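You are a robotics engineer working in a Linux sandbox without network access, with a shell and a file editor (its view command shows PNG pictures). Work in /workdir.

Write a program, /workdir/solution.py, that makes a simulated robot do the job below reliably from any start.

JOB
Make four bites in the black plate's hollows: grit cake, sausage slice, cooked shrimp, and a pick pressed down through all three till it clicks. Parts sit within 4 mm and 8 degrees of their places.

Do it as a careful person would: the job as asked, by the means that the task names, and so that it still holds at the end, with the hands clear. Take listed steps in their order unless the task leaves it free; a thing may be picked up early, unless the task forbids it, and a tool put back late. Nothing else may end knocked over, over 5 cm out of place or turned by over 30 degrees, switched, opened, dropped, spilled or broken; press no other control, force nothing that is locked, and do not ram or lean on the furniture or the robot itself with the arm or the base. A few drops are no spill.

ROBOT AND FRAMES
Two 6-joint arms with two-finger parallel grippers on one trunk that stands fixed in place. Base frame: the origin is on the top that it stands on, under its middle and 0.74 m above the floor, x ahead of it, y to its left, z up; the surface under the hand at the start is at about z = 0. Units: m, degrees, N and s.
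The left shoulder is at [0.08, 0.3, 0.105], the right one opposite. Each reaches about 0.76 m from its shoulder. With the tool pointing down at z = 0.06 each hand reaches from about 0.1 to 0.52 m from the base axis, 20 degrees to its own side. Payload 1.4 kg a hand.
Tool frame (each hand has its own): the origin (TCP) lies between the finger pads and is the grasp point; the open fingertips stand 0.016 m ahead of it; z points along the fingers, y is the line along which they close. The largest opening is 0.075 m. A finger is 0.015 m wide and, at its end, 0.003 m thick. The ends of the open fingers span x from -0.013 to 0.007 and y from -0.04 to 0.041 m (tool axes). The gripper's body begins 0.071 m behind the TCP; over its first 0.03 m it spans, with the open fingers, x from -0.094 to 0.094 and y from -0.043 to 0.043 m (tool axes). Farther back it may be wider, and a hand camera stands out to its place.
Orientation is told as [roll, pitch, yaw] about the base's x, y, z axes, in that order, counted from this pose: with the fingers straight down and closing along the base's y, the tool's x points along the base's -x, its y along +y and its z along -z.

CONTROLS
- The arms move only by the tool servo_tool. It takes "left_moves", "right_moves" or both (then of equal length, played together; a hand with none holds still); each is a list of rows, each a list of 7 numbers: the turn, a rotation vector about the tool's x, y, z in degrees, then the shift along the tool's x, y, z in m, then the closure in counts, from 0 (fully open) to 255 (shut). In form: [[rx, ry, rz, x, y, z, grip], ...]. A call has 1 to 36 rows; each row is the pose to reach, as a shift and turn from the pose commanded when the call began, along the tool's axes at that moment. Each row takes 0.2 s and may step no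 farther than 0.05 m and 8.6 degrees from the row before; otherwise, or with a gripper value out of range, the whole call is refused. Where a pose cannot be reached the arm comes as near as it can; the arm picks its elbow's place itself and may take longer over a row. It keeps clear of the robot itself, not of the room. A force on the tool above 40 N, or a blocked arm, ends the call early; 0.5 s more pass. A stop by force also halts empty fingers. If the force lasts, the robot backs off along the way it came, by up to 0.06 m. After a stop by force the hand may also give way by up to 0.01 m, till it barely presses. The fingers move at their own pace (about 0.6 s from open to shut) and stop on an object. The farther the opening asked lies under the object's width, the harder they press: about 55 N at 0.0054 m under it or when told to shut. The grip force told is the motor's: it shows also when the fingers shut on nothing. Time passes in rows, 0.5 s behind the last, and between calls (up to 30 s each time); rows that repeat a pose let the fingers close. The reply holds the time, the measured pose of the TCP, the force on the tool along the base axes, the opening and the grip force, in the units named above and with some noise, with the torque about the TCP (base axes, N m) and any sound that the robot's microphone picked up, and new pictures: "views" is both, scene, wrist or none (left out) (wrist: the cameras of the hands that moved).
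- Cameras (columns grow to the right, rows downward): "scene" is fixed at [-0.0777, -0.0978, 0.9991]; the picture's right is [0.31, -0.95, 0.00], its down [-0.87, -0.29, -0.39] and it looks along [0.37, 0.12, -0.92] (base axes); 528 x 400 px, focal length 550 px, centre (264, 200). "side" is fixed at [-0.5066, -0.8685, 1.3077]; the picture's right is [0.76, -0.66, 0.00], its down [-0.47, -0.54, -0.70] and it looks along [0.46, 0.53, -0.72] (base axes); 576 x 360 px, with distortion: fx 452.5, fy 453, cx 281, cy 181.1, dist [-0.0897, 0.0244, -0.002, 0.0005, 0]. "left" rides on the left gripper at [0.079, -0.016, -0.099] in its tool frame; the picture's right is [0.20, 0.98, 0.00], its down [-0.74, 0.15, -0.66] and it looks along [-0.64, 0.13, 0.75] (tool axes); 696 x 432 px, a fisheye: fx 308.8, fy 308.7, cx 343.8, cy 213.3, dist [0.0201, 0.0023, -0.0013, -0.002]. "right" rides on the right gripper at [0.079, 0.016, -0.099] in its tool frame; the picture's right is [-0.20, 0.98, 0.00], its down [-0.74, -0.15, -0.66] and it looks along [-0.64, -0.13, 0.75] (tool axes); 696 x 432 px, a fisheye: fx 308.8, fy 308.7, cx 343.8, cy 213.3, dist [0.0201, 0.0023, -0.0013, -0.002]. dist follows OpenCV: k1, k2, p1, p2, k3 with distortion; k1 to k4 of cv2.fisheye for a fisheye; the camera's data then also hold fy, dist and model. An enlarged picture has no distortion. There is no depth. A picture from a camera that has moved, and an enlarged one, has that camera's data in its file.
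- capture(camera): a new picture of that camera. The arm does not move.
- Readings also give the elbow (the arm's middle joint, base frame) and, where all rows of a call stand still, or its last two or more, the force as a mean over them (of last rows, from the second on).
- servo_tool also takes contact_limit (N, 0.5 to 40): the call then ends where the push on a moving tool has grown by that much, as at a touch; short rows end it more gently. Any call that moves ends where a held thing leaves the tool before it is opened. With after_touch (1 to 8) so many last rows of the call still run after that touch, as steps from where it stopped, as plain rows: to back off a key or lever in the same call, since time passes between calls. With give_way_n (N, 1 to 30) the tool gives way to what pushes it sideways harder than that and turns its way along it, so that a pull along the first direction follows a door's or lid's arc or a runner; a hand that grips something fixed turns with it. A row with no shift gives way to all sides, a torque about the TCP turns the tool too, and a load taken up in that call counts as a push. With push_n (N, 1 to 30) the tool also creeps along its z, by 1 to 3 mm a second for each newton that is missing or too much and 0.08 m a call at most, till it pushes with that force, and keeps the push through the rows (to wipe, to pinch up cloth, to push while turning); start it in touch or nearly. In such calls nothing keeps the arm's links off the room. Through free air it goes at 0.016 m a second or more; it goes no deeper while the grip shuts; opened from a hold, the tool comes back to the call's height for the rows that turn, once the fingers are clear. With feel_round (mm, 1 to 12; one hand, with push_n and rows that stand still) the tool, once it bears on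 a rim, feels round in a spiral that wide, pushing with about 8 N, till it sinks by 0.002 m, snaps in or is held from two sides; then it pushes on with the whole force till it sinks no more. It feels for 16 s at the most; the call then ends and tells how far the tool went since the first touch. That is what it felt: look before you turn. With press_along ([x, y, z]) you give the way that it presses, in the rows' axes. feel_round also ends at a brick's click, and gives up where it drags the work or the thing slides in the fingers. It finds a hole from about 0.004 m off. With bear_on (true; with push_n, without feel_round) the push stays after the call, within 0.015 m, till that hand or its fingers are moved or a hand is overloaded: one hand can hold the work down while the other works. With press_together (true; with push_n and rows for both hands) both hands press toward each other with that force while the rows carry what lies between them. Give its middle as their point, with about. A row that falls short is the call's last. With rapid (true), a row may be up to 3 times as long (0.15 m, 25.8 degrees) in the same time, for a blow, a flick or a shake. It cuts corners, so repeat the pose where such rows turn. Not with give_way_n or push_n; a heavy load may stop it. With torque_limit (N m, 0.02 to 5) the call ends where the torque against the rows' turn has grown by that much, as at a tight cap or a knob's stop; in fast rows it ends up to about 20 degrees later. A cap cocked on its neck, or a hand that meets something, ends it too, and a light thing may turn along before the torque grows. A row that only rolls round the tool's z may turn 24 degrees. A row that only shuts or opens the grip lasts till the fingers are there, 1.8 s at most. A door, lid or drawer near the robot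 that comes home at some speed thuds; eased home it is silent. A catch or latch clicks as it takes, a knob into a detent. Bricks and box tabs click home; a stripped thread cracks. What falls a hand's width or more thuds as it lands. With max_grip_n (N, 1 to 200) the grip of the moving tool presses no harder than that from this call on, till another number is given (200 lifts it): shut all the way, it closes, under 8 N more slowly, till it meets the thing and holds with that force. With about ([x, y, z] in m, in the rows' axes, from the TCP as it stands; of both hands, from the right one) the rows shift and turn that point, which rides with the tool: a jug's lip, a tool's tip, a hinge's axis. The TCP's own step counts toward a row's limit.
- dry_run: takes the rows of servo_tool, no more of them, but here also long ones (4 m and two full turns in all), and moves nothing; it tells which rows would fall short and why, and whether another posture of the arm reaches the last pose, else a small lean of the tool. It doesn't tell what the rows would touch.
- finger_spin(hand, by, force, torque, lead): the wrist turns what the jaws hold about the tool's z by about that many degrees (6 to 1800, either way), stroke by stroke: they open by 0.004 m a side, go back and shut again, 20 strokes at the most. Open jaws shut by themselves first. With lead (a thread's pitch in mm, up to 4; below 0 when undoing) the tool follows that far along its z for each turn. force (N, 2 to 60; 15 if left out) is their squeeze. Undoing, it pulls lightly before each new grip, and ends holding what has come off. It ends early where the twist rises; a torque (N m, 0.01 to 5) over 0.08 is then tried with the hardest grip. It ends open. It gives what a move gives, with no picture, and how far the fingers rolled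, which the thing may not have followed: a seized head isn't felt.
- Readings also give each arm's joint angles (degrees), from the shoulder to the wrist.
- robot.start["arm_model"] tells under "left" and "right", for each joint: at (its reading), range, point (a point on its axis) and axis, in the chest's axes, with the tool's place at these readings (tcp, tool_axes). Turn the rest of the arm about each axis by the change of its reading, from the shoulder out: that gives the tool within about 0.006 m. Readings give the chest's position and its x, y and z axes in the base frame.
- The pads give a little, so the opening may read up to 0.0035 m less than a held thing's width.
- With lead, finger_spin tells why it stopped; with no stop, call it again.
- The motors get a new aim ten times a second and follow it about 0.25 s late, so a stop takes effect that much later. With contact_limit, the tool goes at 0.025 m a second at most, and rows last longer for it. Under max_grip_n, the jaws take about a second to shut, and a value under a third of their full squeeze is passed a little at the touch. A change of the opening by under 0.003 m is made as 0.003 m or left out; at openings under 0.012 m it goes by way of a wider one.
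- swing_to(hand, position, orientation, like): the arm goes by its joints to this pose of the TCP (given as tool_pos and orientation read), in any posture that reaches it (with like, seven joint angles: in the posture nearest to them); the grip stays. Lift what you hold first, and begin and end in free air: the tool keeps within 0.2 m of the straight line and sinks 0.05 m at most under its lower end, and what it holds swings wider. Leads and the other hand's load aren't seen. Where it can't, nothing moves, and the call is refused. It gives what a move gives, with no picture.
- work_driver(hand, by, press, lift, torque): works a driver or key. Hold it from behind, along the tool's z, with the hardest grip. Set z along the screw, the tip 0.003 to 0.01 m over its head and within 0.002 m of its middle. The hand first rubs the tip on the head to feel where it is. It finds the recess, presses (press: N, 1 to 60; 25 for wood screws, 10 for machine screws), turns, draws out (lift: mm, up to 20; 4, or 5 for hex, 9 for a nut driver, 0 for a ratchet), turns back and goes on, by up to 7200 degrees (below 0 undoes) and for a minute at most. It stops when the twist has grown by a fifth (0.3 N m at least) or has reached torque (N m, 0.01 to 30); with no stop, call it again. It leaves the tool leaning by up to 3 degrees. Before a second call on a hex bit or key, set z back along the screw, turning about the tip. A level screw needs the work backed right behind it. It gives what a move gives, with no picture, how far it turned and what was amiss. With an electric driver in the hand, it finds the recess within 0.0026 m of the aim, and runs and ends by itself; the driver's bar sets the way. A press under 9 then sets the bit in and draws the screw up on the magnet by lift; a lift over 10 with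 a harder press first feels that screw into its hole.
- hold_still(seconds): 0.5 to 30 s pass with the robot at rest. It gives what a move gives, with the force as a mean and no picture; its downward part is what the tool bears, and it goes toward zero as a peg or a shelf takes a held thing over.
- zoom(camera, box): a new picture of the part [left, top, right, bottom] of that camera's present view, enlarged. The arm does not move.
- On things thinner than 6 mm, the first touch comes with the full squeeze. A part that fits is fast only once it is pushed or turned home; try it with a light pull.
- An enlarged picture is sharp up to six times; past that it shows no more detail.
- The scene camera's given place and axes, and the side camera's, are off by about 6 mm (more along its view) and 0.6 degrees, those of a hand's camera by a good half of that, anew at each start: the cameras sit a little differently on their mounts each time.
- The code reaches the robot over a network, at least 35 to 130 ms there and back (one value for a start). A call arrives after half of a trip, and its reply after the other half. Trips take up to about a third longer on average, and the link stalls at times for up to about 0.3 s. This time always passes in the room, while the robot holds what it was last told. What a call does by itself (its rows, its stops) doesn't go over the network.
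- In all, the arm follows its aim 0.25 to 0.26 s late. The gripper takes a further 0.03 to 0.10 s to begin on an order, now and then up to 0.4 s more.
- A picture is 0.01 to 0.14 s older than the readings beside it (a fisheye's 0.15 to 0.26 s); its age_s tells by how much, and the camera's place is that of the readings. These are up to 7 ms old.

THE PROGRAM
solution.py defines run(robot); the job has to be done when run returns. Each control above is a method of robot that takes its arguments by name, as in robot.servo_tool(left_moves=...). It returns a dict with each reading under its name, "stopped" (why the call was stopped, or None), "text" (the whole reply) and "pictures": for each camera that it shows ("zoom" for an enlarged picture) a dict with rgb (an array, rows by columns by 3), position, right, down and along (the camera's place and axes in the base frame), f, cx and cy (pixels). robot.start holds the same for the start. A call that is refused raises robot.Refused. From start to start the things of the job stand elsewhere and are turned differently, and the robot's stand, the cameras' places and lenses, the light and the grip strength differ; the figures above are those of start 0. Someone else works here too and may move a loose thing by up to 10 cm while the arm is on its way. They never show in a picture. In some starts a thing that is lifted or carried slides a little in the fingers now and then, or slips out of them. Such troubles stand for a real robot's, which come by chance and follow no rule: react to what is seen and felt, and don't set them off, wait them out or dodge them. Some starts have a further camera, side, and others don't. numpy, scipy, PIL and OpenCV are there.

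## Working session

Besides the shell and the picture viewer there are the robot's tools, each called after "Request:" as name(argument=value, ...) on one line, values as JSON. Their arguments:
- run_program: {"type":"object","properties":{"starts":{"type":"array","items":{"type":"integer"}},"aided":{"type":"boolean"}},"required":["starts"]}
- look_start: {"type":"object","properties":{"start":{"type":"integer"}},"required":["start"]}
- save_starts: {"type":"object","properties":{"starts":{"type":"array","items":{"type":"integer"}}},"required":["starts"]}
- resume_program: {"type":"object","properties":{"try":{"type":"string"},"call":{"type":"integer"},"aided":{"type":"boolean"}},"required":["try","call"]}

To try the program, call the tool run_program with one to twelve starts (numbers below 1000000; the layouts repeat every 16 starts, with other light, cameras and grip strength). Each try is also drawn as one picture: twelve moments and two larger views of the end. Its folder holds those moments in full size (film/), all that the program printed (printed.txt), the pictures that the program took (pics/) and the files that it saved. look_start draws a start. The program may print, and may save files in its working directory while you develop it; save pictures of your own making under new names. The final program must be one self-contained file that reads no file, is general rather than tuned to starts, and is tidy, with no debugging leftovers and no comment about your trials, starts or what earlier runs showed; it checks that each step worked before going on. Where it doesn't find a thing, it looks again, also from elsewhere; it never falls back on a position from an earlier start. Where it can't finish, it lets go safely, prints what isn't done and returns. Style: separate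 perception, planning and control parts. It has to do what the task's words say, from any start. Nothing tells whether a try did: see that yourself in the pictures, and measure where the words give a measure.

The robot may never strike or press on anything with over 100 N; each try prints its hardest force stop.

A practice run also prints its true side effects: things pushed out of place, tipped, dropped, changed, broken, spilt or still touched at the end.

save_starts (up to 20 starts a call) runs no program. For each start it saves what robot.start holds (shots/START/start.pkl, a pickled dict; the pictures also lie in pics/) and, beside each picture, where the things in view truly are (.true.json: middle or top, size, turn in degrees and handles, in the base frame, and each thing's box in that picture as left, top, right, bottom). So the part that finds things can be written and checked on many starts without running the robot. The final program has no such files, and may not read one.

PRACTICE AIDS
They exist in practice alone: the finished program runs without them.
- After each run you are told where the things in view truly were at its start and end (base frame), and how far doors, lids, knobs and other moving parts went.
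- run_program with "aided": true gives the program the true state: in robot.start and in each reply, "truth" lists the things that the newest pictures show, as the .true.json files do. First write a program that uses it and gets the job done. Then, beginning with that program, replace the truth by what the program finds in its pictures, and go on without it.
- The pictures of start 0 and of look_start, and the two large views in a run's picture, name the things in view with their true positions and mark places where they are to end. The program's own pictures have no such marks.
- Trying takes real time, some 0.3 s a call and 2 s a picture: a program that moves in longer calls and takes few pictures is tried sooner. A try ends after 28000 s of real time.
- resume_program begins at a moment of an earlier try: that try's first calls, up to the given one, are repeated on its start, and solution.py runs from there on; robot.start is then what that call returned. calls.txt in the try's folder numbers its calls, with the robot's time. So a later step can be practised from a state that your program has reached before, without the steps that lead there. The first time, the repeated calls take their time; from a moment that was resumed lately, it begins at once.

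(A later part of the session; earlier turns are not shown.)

Request:
run_program(starts=[1,2,3,5], aided=true)

```text
start 1: the program ran to its end; ended at 56 s after 200 calls; force stops 0; side effects: none; picture: runs/026_start1/film.png
truly, at the start (base frame, m): long stoneware plate middle [0.271, -0.075, 0.006], turned -92.0 degrees; grit cake middle [0.065, 0.146, 0.01], turned -45.0 degrees; sausage slice middle [0.392, 0.276, 0.005], turned -129.0 degrees; cooked shrimp middle [0.406, 0.034, 0.011], turned -75.0 degrees; grit cake middle [0.284, 0.254, 0.01], turned 34.0 degrees; sausage slice middle [0.477, 0.253, 0.005], turned -11.0 degrees; cooked shrimp middle [0.415, -0.044, 0.011], turned 15.0 degrees; grit cake middle [0.405, 0.159, 0.01], turned 113.0 degrees; sausage slice middle [0.13, -0.066, 0.005], turned -106.0 degrees; cooked shrimp middle [0.421, -0.12, 0.011], turned 130.0 degrees; grit cake middle [0.137, 0.037, 0.01], turned -50.0 degrees; sausage slice middle [0.137, -0.161, 0.005], turned -157.0 degrees; cooked shrimp middle [0.428, -0.198, 0.011], turned -155.0 degrees; bamboo pick middle [0.245, -0.339, 0.044], turned -98.0 degrees; bamboo pick middle [0.291, -0.345, 0.044], turned -98.0 degrees; bamboo pick middle [0.337, -0.352, 0.044], turned -98.0 degrees
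truly, at the end (base frame, m): long stoneware plate middle [0.271, -0.075, 0.006], turned -92.0 degrees; grit cake middle [0.065, 0.146, 0.01], turned -45.0 degrees; sausage slice middle [0.392, 0.276, 0.005], turned -129.0 degrees; cooked shrimp middle [0.406, 0.034, 0.011], turned -75.0 degrees; grit cake middle [0.284, 0.254, 0.01], turned 34.0 degrees; sausage slice middle [0.477, 0.253, 0.005], turned -11.0 degrees; cooked shrimp middle [0.415, -0.044, 0.011], turned 15.0 degrees; grit cake middle [0.405, 0.159, 0.01], turned 113.0 degrees; sausage slice middle [0.13, -0.066, 0.005], turned -106.0 degrees; cooked shrimp middle [0.421, -0.12, 0.011], turned 130.0 degrees; grit cake middle [0.137, 0.037, 0.01], turned -50.0 degrees; sausage slice middle [0.137, -0.161, 0.005], turned -157.0 degrees; cooked shrimp middle [0.428, -0.198, 0.011], turned -155.0 degrees; bamboo pick middle [0.245, -0.339, 0.044], turned -98.0 degrees; bamboo pick middle [0.291, -0.345, 0.044], turned -98.0 degrees; bamboo pick middle [0.337, -0.352, 0.044], turned -98.0 degrees
Setback: the right arm has no free way.
Setback: the right arm has no free way.
Setback: the right arm has no free way.
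Setback: the right arm has no free way.
Setback: the right arm has no free way.
Setback: the right arm has no free way.
Traceback (most recent call last):
  File "solution.py", line 1723, in run
    try: _run(r)
         ~~~~^^^
  File "solution.py", line 1630, in run
    job.work()
    ~~~~~~~~^^
  File "solution.py", line 1620, in work
    self.park()
    ~~~~~~~~~^^
  File "solution.py", line 1326, in park
    self.go(self.busy, parked(self.busy.kinematics))
    ~~~~~~~^^^^^^^^^^^^^^^^^^^^^^^^^^^^^^^^^^^^^^^^^
  File "solution.py", line 1320, in go
    raise NoWay(f"the {arm.name} arm has no free way")
<run_path>.NoWay: the right arm has no free way
calls 200 clock 53.1 real 88 cpu 8

start 2: the program ran to its end; ended at 63 s after 194 calls; force stops 0; side effects: none; picture: runs/026_start2/film.png
truly, at the start (base frame, m): long stoneware plate middle [0.306, 0.217, 0.006], turned 85.0 degrees; grit cake middle [0.326, 0.456, 0.01], turned -145.0 degrees; sausage slice middle [0.413, 0.502, 0.005], turned 13.0 degrees; cooked shrimp middle [0.441, 0.272, 0.011], turned -74.0 degrees; grit cake middle [0.108, 0.49, 0.01], turned -94.0 degrees; sausage slice middle [0.501, 0.574, 0.005], turned 38.0 degrees; cooked shrimp middle [0.45, 0.194, 0.011], turned 16.0 degrees; grit cake middle [0.162, 0.168, 0.01], turned 36.0 degrees; sausage slice middle [0.16, 0.247, 0.005], turned 80.0 degrees; cooked shrimp middle [0.458, 0.118, 0.011], turned 131.0 degrees; grit cake middle [0.159, 0.343, 0.01], turned 119.0 degrees; sausage slice middle [0.249, -0.028, 0.005], turned 10.0 degrees; cooked shrimp middle [0.466, 0.04, 0.011], turned -154.0 degrees; bamboo pick middle [0.381, -0.082, 0.044], turned -89.0 degrees; bamboo pick middle [0.427, -0.081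, 0.044], turned -89.0 degrees; bamboo pick middle [0.473, -0.08, 0.044], turned -89.0 degrees
truly, at the end (base frame, m): long stoneware plate middle [0.306, 0.217, 0.006], turned 85.0 degrees; grit cake middle [0.326, 0.456, 0.01], turned -145.0 degrees; sausage slice middle [0.413, 0.502, 0.005], turned 13.0 degrees; cooked shrimp middle [0.441, 0.272, 0.011], turned -74.0 degrees; grit cake middle [0.108, 0.49, 0.01], turned -94.0 degrees; sausage slice middle [0.501, 0.574, 0.005], turned 38.0 degrees; cooked shrimp middle [0.45, 0.194, 0.011], turned 16.0 degrees; grit cake middle [0.162, 0.168, 0.01], turned 36.0 degrees; sausage slice middle [0.16, 0.247, 0.005], turned 80.0 degrees; cooked shrimp middle [0.458, 0.118, 0.011], turned 131.0 degrees; grit cake middle [0.159, 0.343, 0.01], turned 119.0 degrees; sausage slice middle [0.249, -0.028, 0.005], turned 10.0 degrees; cooked shrimp middle [0.466, 0.04, 0.011], turned -154.0 degrees; bamboo pick middle [0.381, -0.082, 0.044], turned -89.0 degrees; bamboo pick middle [0.427, -0.081, 0.044], turned -89.0 degrees; bamboo pick middle [0.473, -0.08, 0.044], turned -89.0 degrees
Setback: the right arm has no free way.
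Setback: the right arm has no free way.
Setback: the right arm has no free way.
Setback: the right arm has no free way.
Setback: the right arm has no free way.
Setback: the right arm has no free way.
Traceback (most recent call last):
  File "solution.py", line 1723, in run
    try: _run(r)
         ~~~~^^^
  File "solution.py", line 1630, in run
    job.work()
    ~~~~~~~~^^
  File "solution.py", line 1620, in work
    self.park()
    ~~~~~~~~~^^
  File "solution.py", line 1326, in park
    self.go(self.busy, parked(self.busy.kinematics))
    ~~~~~~~^^^^^^^^^^^^^^^^^^^^^^^^^^^^^^^^^^^^^^^^^
  File "solution.py", line 1320, in go
    raise NoWay(f"the {arm.name} arm has no free way")
<run_path>.NoWay: the right arm has no free way
calls 194 clock 58.3 real 95 cpu 8

start 3: the program ran to its end; ended at 57 s after 193 calls; force stops 0; side effects: none; picture: runs/026_start3/film.png
truly, at the start (base frame, m): long stoneware plate middle [0.197, 0.023, 0.006], turned -87.0 degrees; grit cake middle [0.339, 0.359, 0.01], turned 1.0 degrees; sausage slice middle [0.496, 0.322, 0.005], turned 147.0 degrees; cooked shrimp middle [0.329, 0.157, 0.011], turned -72.0 degrees; grit cake middle [0.189, 0.343, 0.01], turned -121.0 degrees; sausage slice middle [0.187, 0.238, 0.005], turned -35.0 degrees; cooked shrimp middle [0.341, 0.08, 0.011], turned 18.0 degrees; grit cake middle [0.068, 0.135, 0.01], turned -108.0 degrees; sausage slice middle [0.086, 0.049, 0.005], turned -150.0 degrees; cooked shrimp middle [0.35, 0.004, 0.011], turned 133.0 degrees; grit cake middle [0.317, 0.462, 0.01], turned 35.0 degrees; sausage slice middle [0.007, -0.095, 0.005], turned 85.0 degrees; cooked shrimp middle [0.36, -0.074, 0.011], turned -152.0 degrees; bamboo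 pick middle [0.229, -0.247, 0.044], turned -68.0 degrees; bamboo pick middle [0.272, -0.229, 0.044], turned -68.0 degrees; bamboo pick middle [0.315, -0.212, 0.044], turned -68.0 degrees
truly, at the end (base frame, m): long stoneware plate middle [0.197, 0.023, 0.006], turned -87.0 degrees; grit cake middle [0.339, 0.359, 0.01], turned 1.0 degrees; sausage slice middle [0.496, 0.322, 0.005], turned 147.0 degrees; cooked shrimp middle [0.329, 0.157, 0.011], turned -72.0 degrees; grit cake middle [0.189, 0.343, 0.01], turned -121.0 degrees; sausage slice middle [0.187, 0.238, 0.005], turned -35.0 degrees; cooked shrimp middle [0.341, 0.08, 0.011], turned 18.0 degrees; grit cake middle [0.068, 0.135, 0.01], turned -108.0 degrees; sausage slice middle [0.086, 0.049, 0.005], turned -150.0 degrees; cooked shrimp middle [0.35, 0.004, 0.011], turned 133.0 degrees; grit cake middle [0.317, 0.462, 0.01], turned 35.0 degrees; sausage slice middle [0.007, -0.095, 0.005], turned 85.0 degrees; cooked shrimp middle [0.36, -0.074, 0.011], turned -152.0 degrees; bamboo pick middle [0.229, -0.247, 0.044], turned -68.0 degrees; bamboo pick middle [0.272, -0.229, 0.044], turned -68.0 degrees; bamboo pick middle [0.315, -0.212, 0.044], turned -68.0 degrees
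Setback: the right arm has no free way.
Setback: the right arm has no free way.
Setback: the right arm has no free way.
Setback: the right arm has no free way.
Setback: the right arm has no free way.
Setback: the right arm has no free way.
Traceback (most recent call last):
  File "solution.py", line 1723, in run
    try: _run(r)
         ~~~~^^^
  File "solution.py", line 1630, in run
    job.work()
    ~~~~~~~~^^
  File "solution.py", line 1620, in work
    self.park()
    ~~~~~~~~~^^
  File "solution.py", line 1326, in park
    self.go(self.busy, parked(self.busy.kinematics))
    ~~~~~~~^^^^^^^^^^^^^^^^^^^^^^^^^^^^^^^^^^^^^^^^^
  File "solution.py", line 1320, in go
    raise NoWay(f"the {arm.name} arm has no free way")
<run_path>.NoWay: the right arm has no free way
calls 193 clock 54.5 real 91 cpu 8

start 5: the program ran to its end; ended at 74 s after 195 calls; force stops 0; side effects: none; picture: runs/026_start5/film.png
truly, at the start (base frame, m): long stoneware plate middle [0.312, 0.075, 0.006], turned -94.0 degrees; grit cake middle [0.478, 0.521, 0.01], turned 174.0 degrees; sausage slice middle [0.158, 0.228, 0.005], turned -21.0 degrees; cooked shrimp middle [0.438, 0.217, 0.011], turned -80.0 degrees; grit cake middle [0.301, 0.412, 0.01], turned 65.0 degrees; sausage slice middle [0.486, 0.404, 0.005], turned 121.0 degrees; cooked shrimp middle [0.438, 0.14, 0.011], turned 10.0 degrees; grit cake middle [0.398, 0.388, 0.01], turned -44.0 degrees; sausage slice middle [0.202, -0.014, 0.005], turned 130.0 degrees; cooked shrimp middle [0.437, 0.063, 0.011], turned 125.0 degrees; grit cake middle [0.192, 0.356, 0.01], turned 161.0 degrees; sausage slice middle [0.543, -0.212, 0.005], turned -157.0 degrees; cooked shrimp middle [0.436, -0.016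, 0.011], turned -160.0 degrees; bamboo pick middle [0.331, -0.147, 0.044], turned -106.0 degrees; bamboo pick middle [0.375, -0.16, 0.044], turned -106.0 degrees; bamboo pick middle [0.419, -0.173, 0.044], turned -106.0 degrees
truly, at the end (base frame, m): long stoneware plate middle [0.312, 0.075, 0.006], turned -94.0 degrees; grit cake middle [0.478, 0.521, 0.01], turned 174.0 degrees; sausage slice middle [0.158, 0.228, 0.005], turned -21.0 degrees; cooked shrimp middle [0.438, 0.217, 0.011], turned -80.0 degrees; grit cake middle [0.301, 0.412, 0.01], turned 65.0 degrees; sausage slice middle [0.486, 0.404, 0.005], turned 121.0 degrees; cooked shrimp middle [0.438, 0.14, 0.011], turned 10.0 degrees; grit cake middle [0.398, 0.388, 0.01], turned -44.0 degrees; sausage slice middle [0.202, -0.014, 0.005], turned 130.0 degrees; cooked shrimp middle [0.437, 0.063, 0.011], turned 125.0 degrees; grit cake middle [0.192, 0.356, 0.01], turned 161.0 degrees; sausage slice middle [0.543, -0.212, 0.005], turned -157.0 degrees; cooked shrimp middle [0.436, -0.016, 0.011], turned -160.0 degrees; bamboo pick middle [0.331, -0.147, 0.044], turned -106.0 degrees; bamboo pick middle [0.375, -0.16, 0.044], turned -106.0 degrees; bamboo pick middle [0.463, -0.186, 0.044], turned -106.0 degrees
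Setback: the right arm has no free way.
Setback: the right arm has no free way.
Setback: the right arm has no free way.
Setback: the right arm has no free way.
Setback: the right arm has no free way.
Setback: the right arm has no free way.
Traceback (most recent call last):
  File "solution.py", line 1723, in run
    try: _run(r)
         ~~~~^^^
  File "solution.py", line 1630, in run
    job.work()
    ~~~~~~~~^^
  File "solution.py", line 1620, in work
    self.park()
    ~~~~~~~~~^^
  File "solution.py", line 1326, in park
    self.go(self.busy, parked(self.busy.kinematics))
    ~~~~~~~^^^^^^^^^^^^^^^^^^^^^^^^^^^^^^^^^^^^^^^^^
  File "solution.py", line 1320, in go
    raise NoWay(f"the {arm.name} arm has no free way")
<run_path>.NoWay: the right arm has no free way
calls 195 clock 67.6 real 97 cpu 8
```

```bash
cd /workdir; ls; ls src dev; wc -l src/*; grep -E "BARRED|NOWAY|SETBACK" runs/026_start1/trace.txt | head -20
```

```text
dev
pics
runs
shots
solution.py
src
start0
tmp
dev:
build.sh
ed.py
exp2.py
exp3.py
exp_head.py
kin.py
lib.py
log.py
show.py
trace.py
u.py

src:
a2_things.py
a_geometry.py
b0_shapes.py
b1_view.py
b2_find.py
b3_fit.py
b4_calibrate.py
b5_measure.py
c1_kinematics.py
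c2_room.py
c3_world.py
c4_moves.py
d1_arm.py
d2_job.py
   46 src/a2_things.py
  102 src/a_geometry.py
  106 src/b0_shapes.py
  130 src/b1_view.py
   74 src/b2_find.py
   64 src/b3_fit.py
   57 src/b4_calibrate.py
   44 src/b5_measure.py
   97 src/c1_kinematics.py
  148 src/c2_room.py
   68 src/c3_world.py
  138 src/c4_moves.py
  214 src/d1_arm.py
  343 src/d2_job.py
 1631 total
49 42   BARRED right 30 of 36 [-85 -19 91 74 3 15] 0.075
50 42   BARRED right 30 of 36 [-85 -19 91 74 3 15] 0.075
51 42   BARRED right 30 of 36 [-85 -19 89 70 0 15] 0.075
52 42   BARRED right 30 of 36 [-85 -19 94 70 0 15] 0.075
53 42   BARRED right 15 of 36 [-88 -15 86 73 2 12] 0.075
54 42   BARRED right 15 of 36 [-88 -17 81 80 2 12] 0.075
55 42   BARRED right 33 of 36 [-88 -21 91 73 2 12] 0.075
56 42   BARRED right 33 of 36 [-88 -21 90 73 2 12] 0.075
57 42   BARRED right 20 of 36 [-87 -15 85 70 0 13] 0.075
58 42   BARRED right 15 of 36 [-88 -15 104 73 2 12] 0.075
59 42   BARRED right 20 of 36 [-87 -15 90 70 0 13] 0.075
60 42   BARRED right 33 of 36 [-88 -19 92 70 0 12] 0.075
61 42   BARRED right 20 of 36 [-86 -17 81 76 -0 13] 0.075
62 42   BARRED right 33 of 36 [-88 -19 89 70 0 12] 0.075
63 42   BARRED right 33 of 36 [-88 -22 90 72 2 12] 0.075
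64 42   BARRED right 20 of 36 [-87 -15 105 70 0 13] 0.075
65 42   BARRED right 20 of 36 [-86 -17 86 76 -0 13] 0.075
66 42   BARRED right 22 of 36 [-91 -16 86 72 2 9] 0.075
67 42   BARRED right 20 of 36 [-87 -15 100 70 0 13] 0.075
68 42   BARRED right 15 of 36 [-88 -13 71 87 2 11] 0.075
```

```bash
cd /workdir; cat src/d1_arm.py
```

```text
# ========================================================================================= control

BACKLASH = np.array([0.16, 0.04, 0.01, 0.03, 0.07, 0.04]) * DEG
FRICTION_LAG = np.array([0.24, 0.53, 0.55, 0.55, 0.48, 0.38]) * DEG + BACKLASH
STIFFNESS = np.array([80, 150, 70, 40, 20, 10])
RUN_UPS = np.array(list(itertools.product(*[[-1.9, -1.2, -0.7, 0.7, 1.2, 1.9]] * 5, [0.8]))) * DEG
ROW_SHIFT, ROW_TURN, MOST_ROWS = 0.04, 7 * DEG, 36
SHUT = 255
HAND_BOX = [194, 4, 494, 304]  # the part of a hand's picture with the fingertips and what lies under them


class Setback(Exception):
    """A step did not go as planned; a fresh look may mend it."""


class NoWay(Setback):
    """A move was turned down before it began; another choice may do."""


class Arm:
    """Moves one arm by its joints, making up for their friction."""

    def __init__(self, robot, name):
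        self.robot, self.name = robot, name
        self.kinematics = Kinematics(robot.start["arm_model"][name], robot.start["chest position"])
        self.way = np.zeros(6)  # that each joint last moved
        self.snapped = self.calibrated = False
        self.note(robot.start)
        self.mount = inverse(self.kinematics.forward(self.angles)) @ camera_pose(robot.start["pictures"][name])
        self.aim = None
        self.closure = 0
        self.lag = np.array([-FRICTION_LAG, FRICTION_LAG])

    def note(self, reply):
        axes = Rotation.from_euler("xyz", reply[f"{self.name}_orientation"], degrees=True).as_matrix() @ FINGERS_DOWN
        self.angles = self.kinematics.inverse(frame(reply[f"{self.name}_tool_pos"], axes)) - BACKLASH * self.way
        self.opening = reply[f"{self.name}_opening"]
        self.squeeze = reply[f"{self.name}_grasp_force"]
        self.snapped |= any(sound in str(reply.get("heard")) for sound in ("snap", "click"))

    @property
    def tool(self):
        return self.kinematics.tool(self.angles)

    def take_aim(self):
        """Rows count from the commanded pose, which is unknown at the start and after a stop."""
        angles = np.clip(self.angles, self.kinematics.low + 2 * DEG, self.kinematics.high - 2 * DEG)
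        pose = self.kinematics.forward(angles)
        orientation = Rotation.from_matrix(pose[:3, :3] @ FINGERS_DOWN).as_euler("xyz", degrees=True)
        try:
            self.note(self.robot.swing_to(hand=self.name, position=origin(pose).tolist(), orientation=orientation.tolist()))
        except self.robot.Refused:
            self.note(self.robot.hold_still(seconds=0.5))
        self.aim = angles

    def rows(self, aims):
        steps = inverse(self.kinematics.forward(self.aim)) @ self.kinematics.forward(aims)
        return {f"{self.name}_moves": [[*(turn_vector(step) / DEG).tolist(), *origin(step).tolist(), self.closure] for step in steps]}

    def first_barred(self, postures):
        """The index of the first of these postures that the robot would not let the arm reach, if any."""
        if self.aim is None:
            self.take_aim()
        try:
            short = re.search(r"fall short: row (\d+)", self.robot.dry_run(**self.rows(postures))["text"])
        except self.robot.Refused:
            return 0
        return int(short[1]) - 1 if short else None

    def barred_leg(self, route):
        each = MOST_ROWS // (len(route) - 1)
        index = self.first_barred(np.vstack([np.linspace(*leg, each + 1)[1:] for leg in zip(route, route[1:])]))
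        return None if index is None else index // each

    def may_go(self, tools):
        """Whether the robot lets the arm go to these poses, and a little nearer to its body."""
        out, across = self.kinematics.bearings(self.angles[0])
        postures = self.kinematics.solve(np.array([shifted(tool, 0.008 * way) for tool in tools for way in (-out, across, -across)]))
        postures = postures[self.kinematics.margin(postures) > 2 * DEG]
        return len(postures) > 0 and self.first_barred(postures) is None

    def send(self, aims, **options):
        """One row for each posture, and more where the step is too long for one."""
        aims = np.clip([self.aim, *aims], self.kinematics.low + 1.5 * DEG, self.kinematics.high - 1.5 * DEG)
        counts = 1 + (self.effort(aims) / 1.15).astype(int)
        aims = np.vstack([np.linspace(first, second, count + 1)[1:] for first, second, count in zip(aims, aims[1:], counts)])
        for first in range(0, len(aims), MOST_ROWS):
            batch = aims[first:first + MOST_ROWS]
            try:
                reply = self.robot.servo_tool(**self.rows(batch), **options)
            except self.robot.Refused as refusal:
                self.aim = None
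                raise Setback(f"the {self.name} arm's move was refused: {refusal}")
            self.note(reply)
            self.aim = batch[-1]
            if reply["stopped"] or "out of reach" in reply["text"]:
                self.aim = None
                raise Setback(f"the {self.name} arm stopped: {reply['stopped'] or 'out of reach'}")

    def effort(self, path):
        """How many rows each step of a path is worth."""
        poses = self.kinematics.forward(path)
        steps = difference(poses[1:], poses[:-1])
        return np.max([np.linalg.norm(steps[:, :3], axis=1) / ROW_SHIFT, np.linalg.norm(steps[:, 3:], axis=1) / ROW_TURN,
                       abs(np.diff(path, axis=0)).max(1) / ROW_TURN], axis=0)

    def follow(self, path, still=0.12 * DEG):
        """Goes through postures; each joint that moves is led by its lag in that direction."""
        if self.aim is None:
            self.take_aim()
        aims, last = [self.aim], self.angles
        for angles in path:
            moving = (abs(angles - last) > still) | (np.sign(angles - last) == self.way)
            self.way, last = np.where(moving, np.sign(angles - last), self.way), np.where(moving, angles, last)
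            aims.append(np.where(moving, angles + np.where(self.way > 0, self.lag[1], self.lag[0]), aims[-1]))
        self.send(aims[1:] + aims[-1:])

    def travel(self, route):
        """Along straight lines in the joints, gathering and losing speed gently."""
        fine = np.vstack([np.linspace(first, second, 40) for first, second in zip([self.angles, *route[1:-1]], route[1:])])
        marks = np.r_[0, np.cumsum(self.effort(fine) + 1e-9)]
        count = int(marks[-1]) + 3
        speeds = np.minimum(np.minimum(np.arange(1, count + 1), np.arange(count, 0, -1)), 3)
        stops = np.cumsum(speeds) / speeds.sum() * marks[-1]
        self.follow(np.column_stack([np.interp(stops, marks, column) for column in fine.T]))

    def line(self, tool, step):
        """Postures on the straight way to a pose of the tool."""
        change = difference(tool, self.tool)
        count = 1 + int(max(np.linalg.norm(change[:3]) / step, np.linalg.norm(change[3:]) / (3 * DEG)))
        path = self.kinematics.solve(nudged(self.tool, np.outer(np.arange(1, count + 1) / count, change)))
        if self.kinematics.margin(path).min() < 0:
            raise Setback(f"the {self.name} arm cannot reach there")
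        return path

    def slide(self, tool, step=0.012):
        self.follow(self.line(tool, step))

    def rise(self, height, slope=0.0):
        """Up as far as the arm can, and away from the shoulder by slope."""
        way = UP + slope * self.kinematics.bearings(self.angles[0])[0]
        path = self.kinematics.solve(shifted(self.tool, np.outer(np.linspace(0, height, 2 + int(height / 0.008))[1:], way)))
        self.follow(path[np.logical_and.accumulate(self.kinematics.margin(path) > 2 * DEG)])

    def withdraw(self):
        """Up out of the work; outward as well where the way straight up is barred."""
        for slope in (0, 0.4, 1.0):
            with contextlib.suppress(Setback):
                return self.rise(max(0.14 - origin(self.tool)[2], 0.01), slope)

    def settle(self, tool, point=(0, 0, 0), sideways=0.0007, upright=0.0015, tries=7):
        """Brings a point of the tool to its place from above with all joints sliding, which repeats well."""
        goal, spot = self.line(tool, 1.0)[-1], frame(point)
        motion = difference(self.kinematics.tool(goal + 1e-5 * np.eye(6)) @ spot, tool @ spot).T / 1e-5
        moves = RUN_UPS @ motion[:3].T
        run_up = RUN_UPS[np.argmin(np.linalg.norm(moves[:, :2], axis=1) + 0.3 * abs(moves[:, 2] - 0.007))]
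        weights = 1 / np.array([0.0003] * 3 + [0.3 * DEG] * 3)
        gain = np.linalg.pinv(np.vstack([motion * weights[:, None], np.eye(6) / (0.15 * DEG)]))[:, :6] * weights
        sides = (run_up < 0).astype(int), np.arange(6)
        for _ in range(tries):
            lead_in = self.line(self.kinematics.tool(goal + run_up), 0.015)
            self.follow([*lead_in, *(goal + np.outer([1, 0.6, 0.3, 0.1, 0], run_up))])
            miss = difference(tool @ spot, self.tool @ spot)
            self.lag[sides] = np.clip(self.lag[sides] + 0.6 * gain @ miss, *np.sort(np.outer([-1, 3], -np.sign(run_up) * FRICTION_LAG), axis=0))
            if np.linalg.norm(miss[:2]) < sideways and abs(miss[2]) < upright:
                break
        return miss

    def press(self, tool, forces):
        """Presses straight down from this pose, harder step by step, until something clicks. Tells whether it did."""
        drift = np.zeros(6)
        for force in forces:
            drift[2] = difference(self.tool, tool)[2] - 0.001
            angles = self.kinematics.solve(nudged(tool, drift))
            torques = -force * self.kinematics.jacobian(angles)[2]
            aim = angles + torques / STIFFNESS + np.clip(torques / 0.5, -1, 1) * FRICTION_LAG
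            self.send(self.aim + np.outer([1 / 3, 2 / 3, 1, 1, 1], aim - self.aim))
            if self.snapped:
                break
            drift += [0.6, 0.6, 0, 0.4, 0.4, 0.4] * difference(tool, self.tool)
        self.send(np.linspace(self.aim, self.angles, 4)[1:])
        return self.snapped

    def snapshot(self):
        return Snapshot(self.robot.zoom(camera=self.name, box=HAND_BOX)["pictures"]["zoom"], self.angles, self.opening)

    def look(self):
        return hand_view(self.snapshot(), self.kinematics, self.mount)

    def rest(self, rows, **options):
        if self.aim is None:
            self.take_aim()
        self.send(np.tile(self.aim, (rows, 1)), **options)

    def open(self, opening):
        closure = int(np.clip((FULL_OPENING - opening) / FULL_OPENING * SHUT, 0, SHUT))
        if closure != self.closure:
            self.closure = closure
            self.rest(3)

    def shut(self, force):
        """Closes the fingers until they stand still."""
        self.closure = SHUT
        self.rest(6, max_grip_n=force)
        for _ in range(3):
            before = self.opening
            self.rest(1)
            if before - self.opening < 0.001:
                break

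    def holds(self, kind):
        return self.closure == SHUT and abs(self.opening - kind.width) < 0.2 * kind.width
```

```bash
cd /workdir; cat src/d2_job.py
```

```text
LOOKOUT_AZIMUTHS = np.array([40, -20, -80, 145, 100]) * DEG
MOST_SETBACKS = 14
MOST_ATTEMPTS = 4  # to place a part before it is put back and taken anew


class Job:
    """Surveys the table and moves the parts one by one, checking each."""

    def __init__(self, robot):
        self.robot = robot
        self.arms = [Arm(robot, name) for name in ("right", "left")]
        self.world = World([arm.kinematics for arm in self.arms])
        self.scene_pose = camera_pose(robot.start["pictures"]["scene"])
        self.busy = None  # the arm that is not parked
        self.last_goal = None  # an arm and the posture that it was sent to
        self.move, self.in_hand = None, None  # of the part that is held
        self.came_from, self.attempts = None, 0
        self.phantoms = []  # parts that were not there when the hand came

    # ------------------------------------------------------------------ getting about

    def go(self, arm, posture, slack=0.003):
        """Takes an arm to a posture, with the other one parked."""
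        if self.busy is not arm:
            self.park()
        load = load_balls(self.move.part.kind, self.in_hand) if self.move and self.move.arm is arm else ()
        self.last_goal = arm, posture
        route = plan_route(self.world.space(arm.kinematics, slack=slack), arm.angles, posture, arm.opening, load, arm.barred_leg)
        if route is None:
            raise NoWay(f"the {arm.name} arm has no free way")
        self.busy = arm
        arm.travel(route)

    def park(self):
        if self.busy:
            self.go(self.busy, parked(self.busy.kinematics))
            self.busy = None

    def shun(self):
        if self.last_goal:
            arm, posture = self.last_goal
            self.world.shunned[arm.kinematics].append(posture)

    def fold_arms(self):
        """Parks the arms before anything is known of the table: up first, then aside."""
        for arm in self.arms:
            kinematics = arm.kinematics
            folded = np.r_[arm.angles[0], parked(kinematics)[1:4], arm.angles[4:]]
            arm.travel([arm.angles, *raised(kinematics, arm.angles, 0.07), folded, parked(kinematics)])

    # ------------------------------------------------------------------ looking

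    def scene_view(self):
        return View(self.robot.capture(camera="scene")["pictures"]["scene"], self.scene_pose)

    def close_up(self, camera, whole, point):
        middle, half = whole.project(point), max(0.06 * whole.scale(point), 50)
        box = np.clip([middle - half, middle + half], 0, whole.rgb.shape[1::-1]).astype(int).ravel().tolist()
        return View(self.robot.zoom(camera=camera, box=box)["pictures"]["zoom"], whole.pose)

    def locate_plate(self, view):
        """The first time, the plate's size also tells how high the scene camera is."""
        first = self.world.plate is None
        guess = find_plate(TopView(view, PLATE_SIZE[2]))[0]
        fit = refine(view, PLATE_OUTLINE, guess, spread(0.01, 0.01 if first else 0.0001, 0.01, 3), (5, 4, 3, 2))
        if fit.support < SURE:
            raise Setback("the plate is not to be seen")
        self.world.plate = level(origin(fit.pose) * [1, 1, 0], heading(fit.pose))
        view.pose = self.scene_pose = shifted(self.scene_pose, -origin(fit.pose) * UP)

    def locate_card(self, top):
        fit = refine(top.view, CARD_SHAPE, find_card(top)[0], spread(0.02, 0.0001, 0.01, 3), (10, 8, 6, 4, 3))
        if fit.support < SURE:
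            raise Setback("the recipe card is not to be seen")
        self.world.card = fit.pose

    def add_parts(self, camera, whole, table):
        """Adds the loose parts that a view shows, each confirmed in a close-up. Known false alarms come last."""
        world = self.world
        candidates = find_parts(whole.without(solids(world.loose + world.placed()), 1), table)
        for candidate in sorted(candidates, key=lambda part: is_among(part, self.phantoms)):
            if self.short_of(candidate.kind) and not is_among(candidate, world.loose):
                view = self.close_up(camera, whole, apply(candidate.pose, candidate.kind.height * UP))
                part = measure_part(view, candidate, 0.008)
                if part.score > VERY_SURE:
                    world.loose.append(part)

    def wanted(self, kind):
        return len(self.world.lacking(kind)) - bool(self.move and self.move.part.kind is kind)

    def short_of(self, kind):
        return sum(part.kind is kind for part in self.world.loose) < self.wanted(kind)

    def survey(self):
        """Finds everything afresh with the arms parked. Parts that do not show are taken to lie where they did."""
        self.park()
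        view = self.scene_view()
        self.locate_plate(view)
        top = TopView(view, 0.0)
        self.locate_card(top)
        earlier, self.world.loose = self.world.loose, []
        self.add_parts("scene", view, top.table)
        for part in earlier:
            if self.short_of(part.kind) and not is_among(part, self.world.loose):
                self.world.loose.append(part)
        self.world.map_table([top, TopView(View(self.robot.start["pictures"]["scene"], self.scene_pose), 0.0)])

    def search_further(self):
        """While parts are missing, each arm swings round to uncover the table and to look for itself."""
        for arm, azimuth in itertools.product(self.arms, LOOKOUT_AZIMUTHS):
            if not any(self.short_of(kind) for kind in KINDS):
                break
            try:
                self.go(arm, lookout(arm.kinematics, azimuth))
            except NoWay:
                continue
            whole = Snapshot(self.robot.capture(camera=arm.name)["pictures"][arm.name], arm.angles, arm.opening)
            self.add_parts("scene", self.scene_view(), None)
            self.add_parts(arm.name, hand_view(whole, arm.kinematics, arm.mount), None)

    def calibrate_arm(self, arm):
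        """Finds an arm's errors from its views of the plate, and ties it to the scene camera there."""
        kinematics, plate, snapshots = arm.kinematics, self.world.plate, []
        arm.open(FULL_OPENING)
        for posture in calibration_postures(self.world.space(kinematics, slack=0.02), plate):
            with contextlib.suppress(NoWay):
                self.go(arm, posture, 0.02)
                snapshots.append(arm.snapshot())
        self.park()
        self.locate_plate(self.scene_view())
        if len(snapshots) < 4 or apart(plate, self.world.plate) > 0.003:
            raise Setback("the plate was not seen often enough in one place")
        mount, support = find_mount(snapshots, arm.mount)
        mount, seen, misfits = calibrate(snapshots, kinematics, mount, plate, 0.012)
        if support < SURE or np.sum(misfits < 6) < len(misfits) - 1:
            kinematics.set_errors(USUAL_ERRORS[:6], USUAL_ERRORS[6:12])
            raise Setback(f"the {arm.name} hand's views of the plate do not agree")
        arm.mount, arm.calibrated, kinematics.stand = mount, True, plate @ inverse(seen) @ kinematics.stand

    # ------------------------------------------------------------------ taking

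    def choose(self, kind, hollows):
        move = choose_move(self.world, self.arms, kind, hollows, self.busy)
        if move is None:
            raise Setback(f"no {kind.name} is to be found")
        if move.cost >= NO_WAY:
            move = choose_relay(self.world, self.arms, move)
        if move.cost >= NO_WAY:
            raise Setback(f"a {kind.name} lies out of reach")
        return move

    def sight(self, move):
        """Brings the open hand over the part and looks. Tells whether the part lies as planned for."""
        arm, part, kind = move.arm, move.part, move.part.kind
        if self.busy is not arm:
            self.park()
        arm.open(kind.width + PLAY_TO_TAKE)
        self.go(arm, arm.kinematics.solve(hover(part.pose @ move.grip, kind)))
        seen = measure_part(arm.look(), part, 0.02)
        if seen.score < SURE:
            self.world.loose.remove(part)
            self.phantoms.append(part)
            raise Setback(f"a {kind.name} is no longer where it was seen")
        miss, part.pose = difference(seen.pose, part.pose), seen.pose
        return np.linalg.norm(miss[:2]) < 0.009 and abs(miss[5]) < 10 * DEG

    def take(self, move):
        arm, part, kind = move.arm, move.part, move.part.kind
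        tool = part.pose @ move.grip
        if not arm.may_go([shifted(tool, kind.lift * UP), tool]):
            raise NoWay(f"the {arm.name} arm would meet the robot's body")
        for height, within in ((0.005, 0.002), (0, 0.001)):
            miss = arm.settle(shifted(tool, height * UP), PAD_POINT, within, within)
            if np.linalg.norm(miss[:3]) > 0.004:
                raise Setback(f"the fingers did not get round a {kind.name}")
        arm.shut(kind.force)
        if not arm.holds(kind):
            raise Setback(f"the fingers did not close on a {kind.name}")
        self.world.loose.remove(part)
        off_middle = (origin(inverse(arm.tool) @ part.pose) - origin(inverse(move.grip)))[1]
        self.move, self.in_hand = move, frame([0, -off_middle, 0]) @ inverse(arm.tool) @ part.pose
        self.came_from, self.attempts, tool = part.pose, 0, arm.tool
        arm.rise(kind.lift)
        self.check_load()
        if kind is PICK:
            self.came_from = level([*origin(tool @ self.in_hand)[:2], origin(part.pose)[2]])

    def check_load(self):
        """Measures how the held part sits in the fingers, and returns the rest of that view."""
        arm, kind = self.move.arm, self.move.part.kind
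        view = arm.look()
        held = measure_held(view, Part(kind, arm.tool @ self.in_hand), arm.tool)
        if not arm.holds(kind) and arm.opening < 0.8 * kind.width:
            raise Setback(f"the {kind.name} has left the fingers")
        if arm.holds(kind) and held.score > 0.8 * SURE:
            self.in_hand = inverse(arm.tool) @ held.pose
        elif self.move.spot is not self.came_from:
            self.turn_back()
            raise NoWay(f"the {kind.name} sits askew in the fingers")
        return view.without(solids([held]), 5)

    def turn_back(self):
        """The held part is to go back to where it came from."""
        self.move = self.move._replace(hollow=None, spot=self.came_from)

    # ------------------------------------------------------------------ placing

    def target(self):
        move = self.move
        return move.spot if move.hollow is None else self.world.goal(move.part.kind, move.hollow)

    def align(self, view, *parts):
        """Puts the plate where a hand's view shows it; these parts may hide some of it."""
        world = self.world
        fit = measure_plate(view.without(solids([*parts, *world.loose, *world.placed()]), 8), world.plate)
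        if fit.support < SURE or apart(fit.pose, world.plate) > 0.01:
            raise Setback("the plate is not where it was")
        world.plate = level(origin(fit.pose), heading(fit.pose))

    def check_bite(self, view, hollow):
        """The top part of a bite must still lie as it was left."""
        for part in self.world.stack(hollow)[-1:]:
            seen = measure_part(view, part, 0.012, 0.0002)
            if seen.score < SURE or apart(seen.pose, part.pose) > 0.003:
                self.world.bites[hollow].pop()
                raise Setback(f"the {part.kind.name} of bite {hollow + 1} has moved")

    def bring(self):
        """Carries the held part over its target and looks at both. Returns the pose for the part."""
        arm, kind = self.move.arm, self.move.part.kind
        goal = choose_release(self.world.space(arm.kinematics), kind, self.target(), self.in_hand)
        if goal is None:
            raise NoWay(f"the {kind.name} cannot be left as it is held")
        spin = inverse(self.target()) @ goal
        self.go(arm, arm.kinematics.solve(hover(goal @ inverse(self.in_hand), kind)))
        view = self.check_load()
        if self.move.hollow is not None:
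            self.align(view)
            self.check_bite(view, self.move.hollow)
        return self.target() @ spin

    def set_down(self, arm, tool):
        arm.settle(shifted(tool, 0.007 * UP), origin(self.in_hand))
        arm.settle(shifted(tool, 0.0006 * UP), origin(self.in_hand), 0.0009, 0.003, 5)

    def thread(self, arm, tool):
        """Leads the pick's tip through the shrimp's curl and down the holes."""
        arm.snapped = False
        for height in (0.046, 0.03):
            arm.settle(shifted(tool, height * UP), origin(self.in_hand))
        for height in (0.018, 0.005):
            arm.slide(shifted(tool, height * UP), 0.004)
            if difference(arm.tool, tool)[2] > height + 0.004:
                raise Setback("the pick missed the hole")

    def place(self):
        self.attempts += 1
        if self.attempts > MOST_ATTEMPTS:
            self.turn_back()
        move, arm, kind = self.move, self.move.arm, self.move.part.kind
        goal = self.bring()
        tool = goal @ inverse(self.in_hand)
        if kind is not PICK:
            self.set_down(arm, tool)
        else:
            self.thread(arm, tool)
            if move.hollow is not None and not arm.press(tool, range(3, 31, 3)):
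                raise Setback("the pick did not click")
        self.move = None
        arm.open(arm.opening + 0.002 + PLAY_TO_LEAVE)
        arm.rise(kind.lift)
        arm.slide(hover(tool, kind))
        self.inspect(arm, Part(kind, goal), move.hollow)

    def inspect(self, arm, part, hollow):
        """A part that was let go counts for its bite if it sits well; else it is loose again."""
        world, view = self.world, arm.look()
        if hollow is not None:
            on_plate = inverse(world.plate) @ part.pose
            self.align(view, part)
            part.pose = world.plate @ on_plate
        seen = measure_part(view, part, 0.012, 0.0002)
        if seen.score < SURE:
            raise Setback(f"the {part.kind.name} is not where it was left")
        if hollow is not None and (part.kind is PICK or sits_well(seen, part, world.site(hollow))):
            world.bites[hollow].append(Part(part.kind, inverse(world.site(hollow)) @ seen.pose))
        else:
            world.loose.append(seen)

    # ------------------------------------------------------------------ the whole

    def take_stock(self):
        """Gets clear of the work and finds out how things stand."""
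        if self.busy:
            if not self.move and self.busy.closure == SHUT:
                self.busy.open(self.busy.opening + PLAY_TO_LEAVE)
            self.busy.withdraw()
        if self.move and not self.move.arm.holds(self.move.part.kind):
            self.move = None
        self.survey()
        for arm in self.arms:
            if not arm.calibrated:
                self.calibrate_arm(arm)
        self.search_further()

    def build(self):
        for _ in range(5 * len(KINDS) * len(HOLLOWS)):
            try:
                if self.move:
                    self.place()
                elif step := self.world.next_step():
                    move = self.choose(*step)
                    if self.sight(move):
                        self.take(move)
                else:
                    return
            except NoWay:
                self.shun()

    def work(self):
        self.fold_arms()
        for _ in range(MOST_SETBACKS):
            try:
                self.take_stock()
                self.build()
                break
            except Setback as setback:
                print(f"Setback: {setback}.")
                self.shun()
        self.park()

    def report(self):
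        for hollow, bite in enumerate(self.world.bites):
            lacks = ", ".join(kind.name for kind in KINDS[len(bite):])
            print(f"Bite {hollow + 1}:", f"not done, it lacks: {lacks}." if lacks else "done.")


def run(robot):
    job = Job(robot)
    job.work()
    job.report()
```

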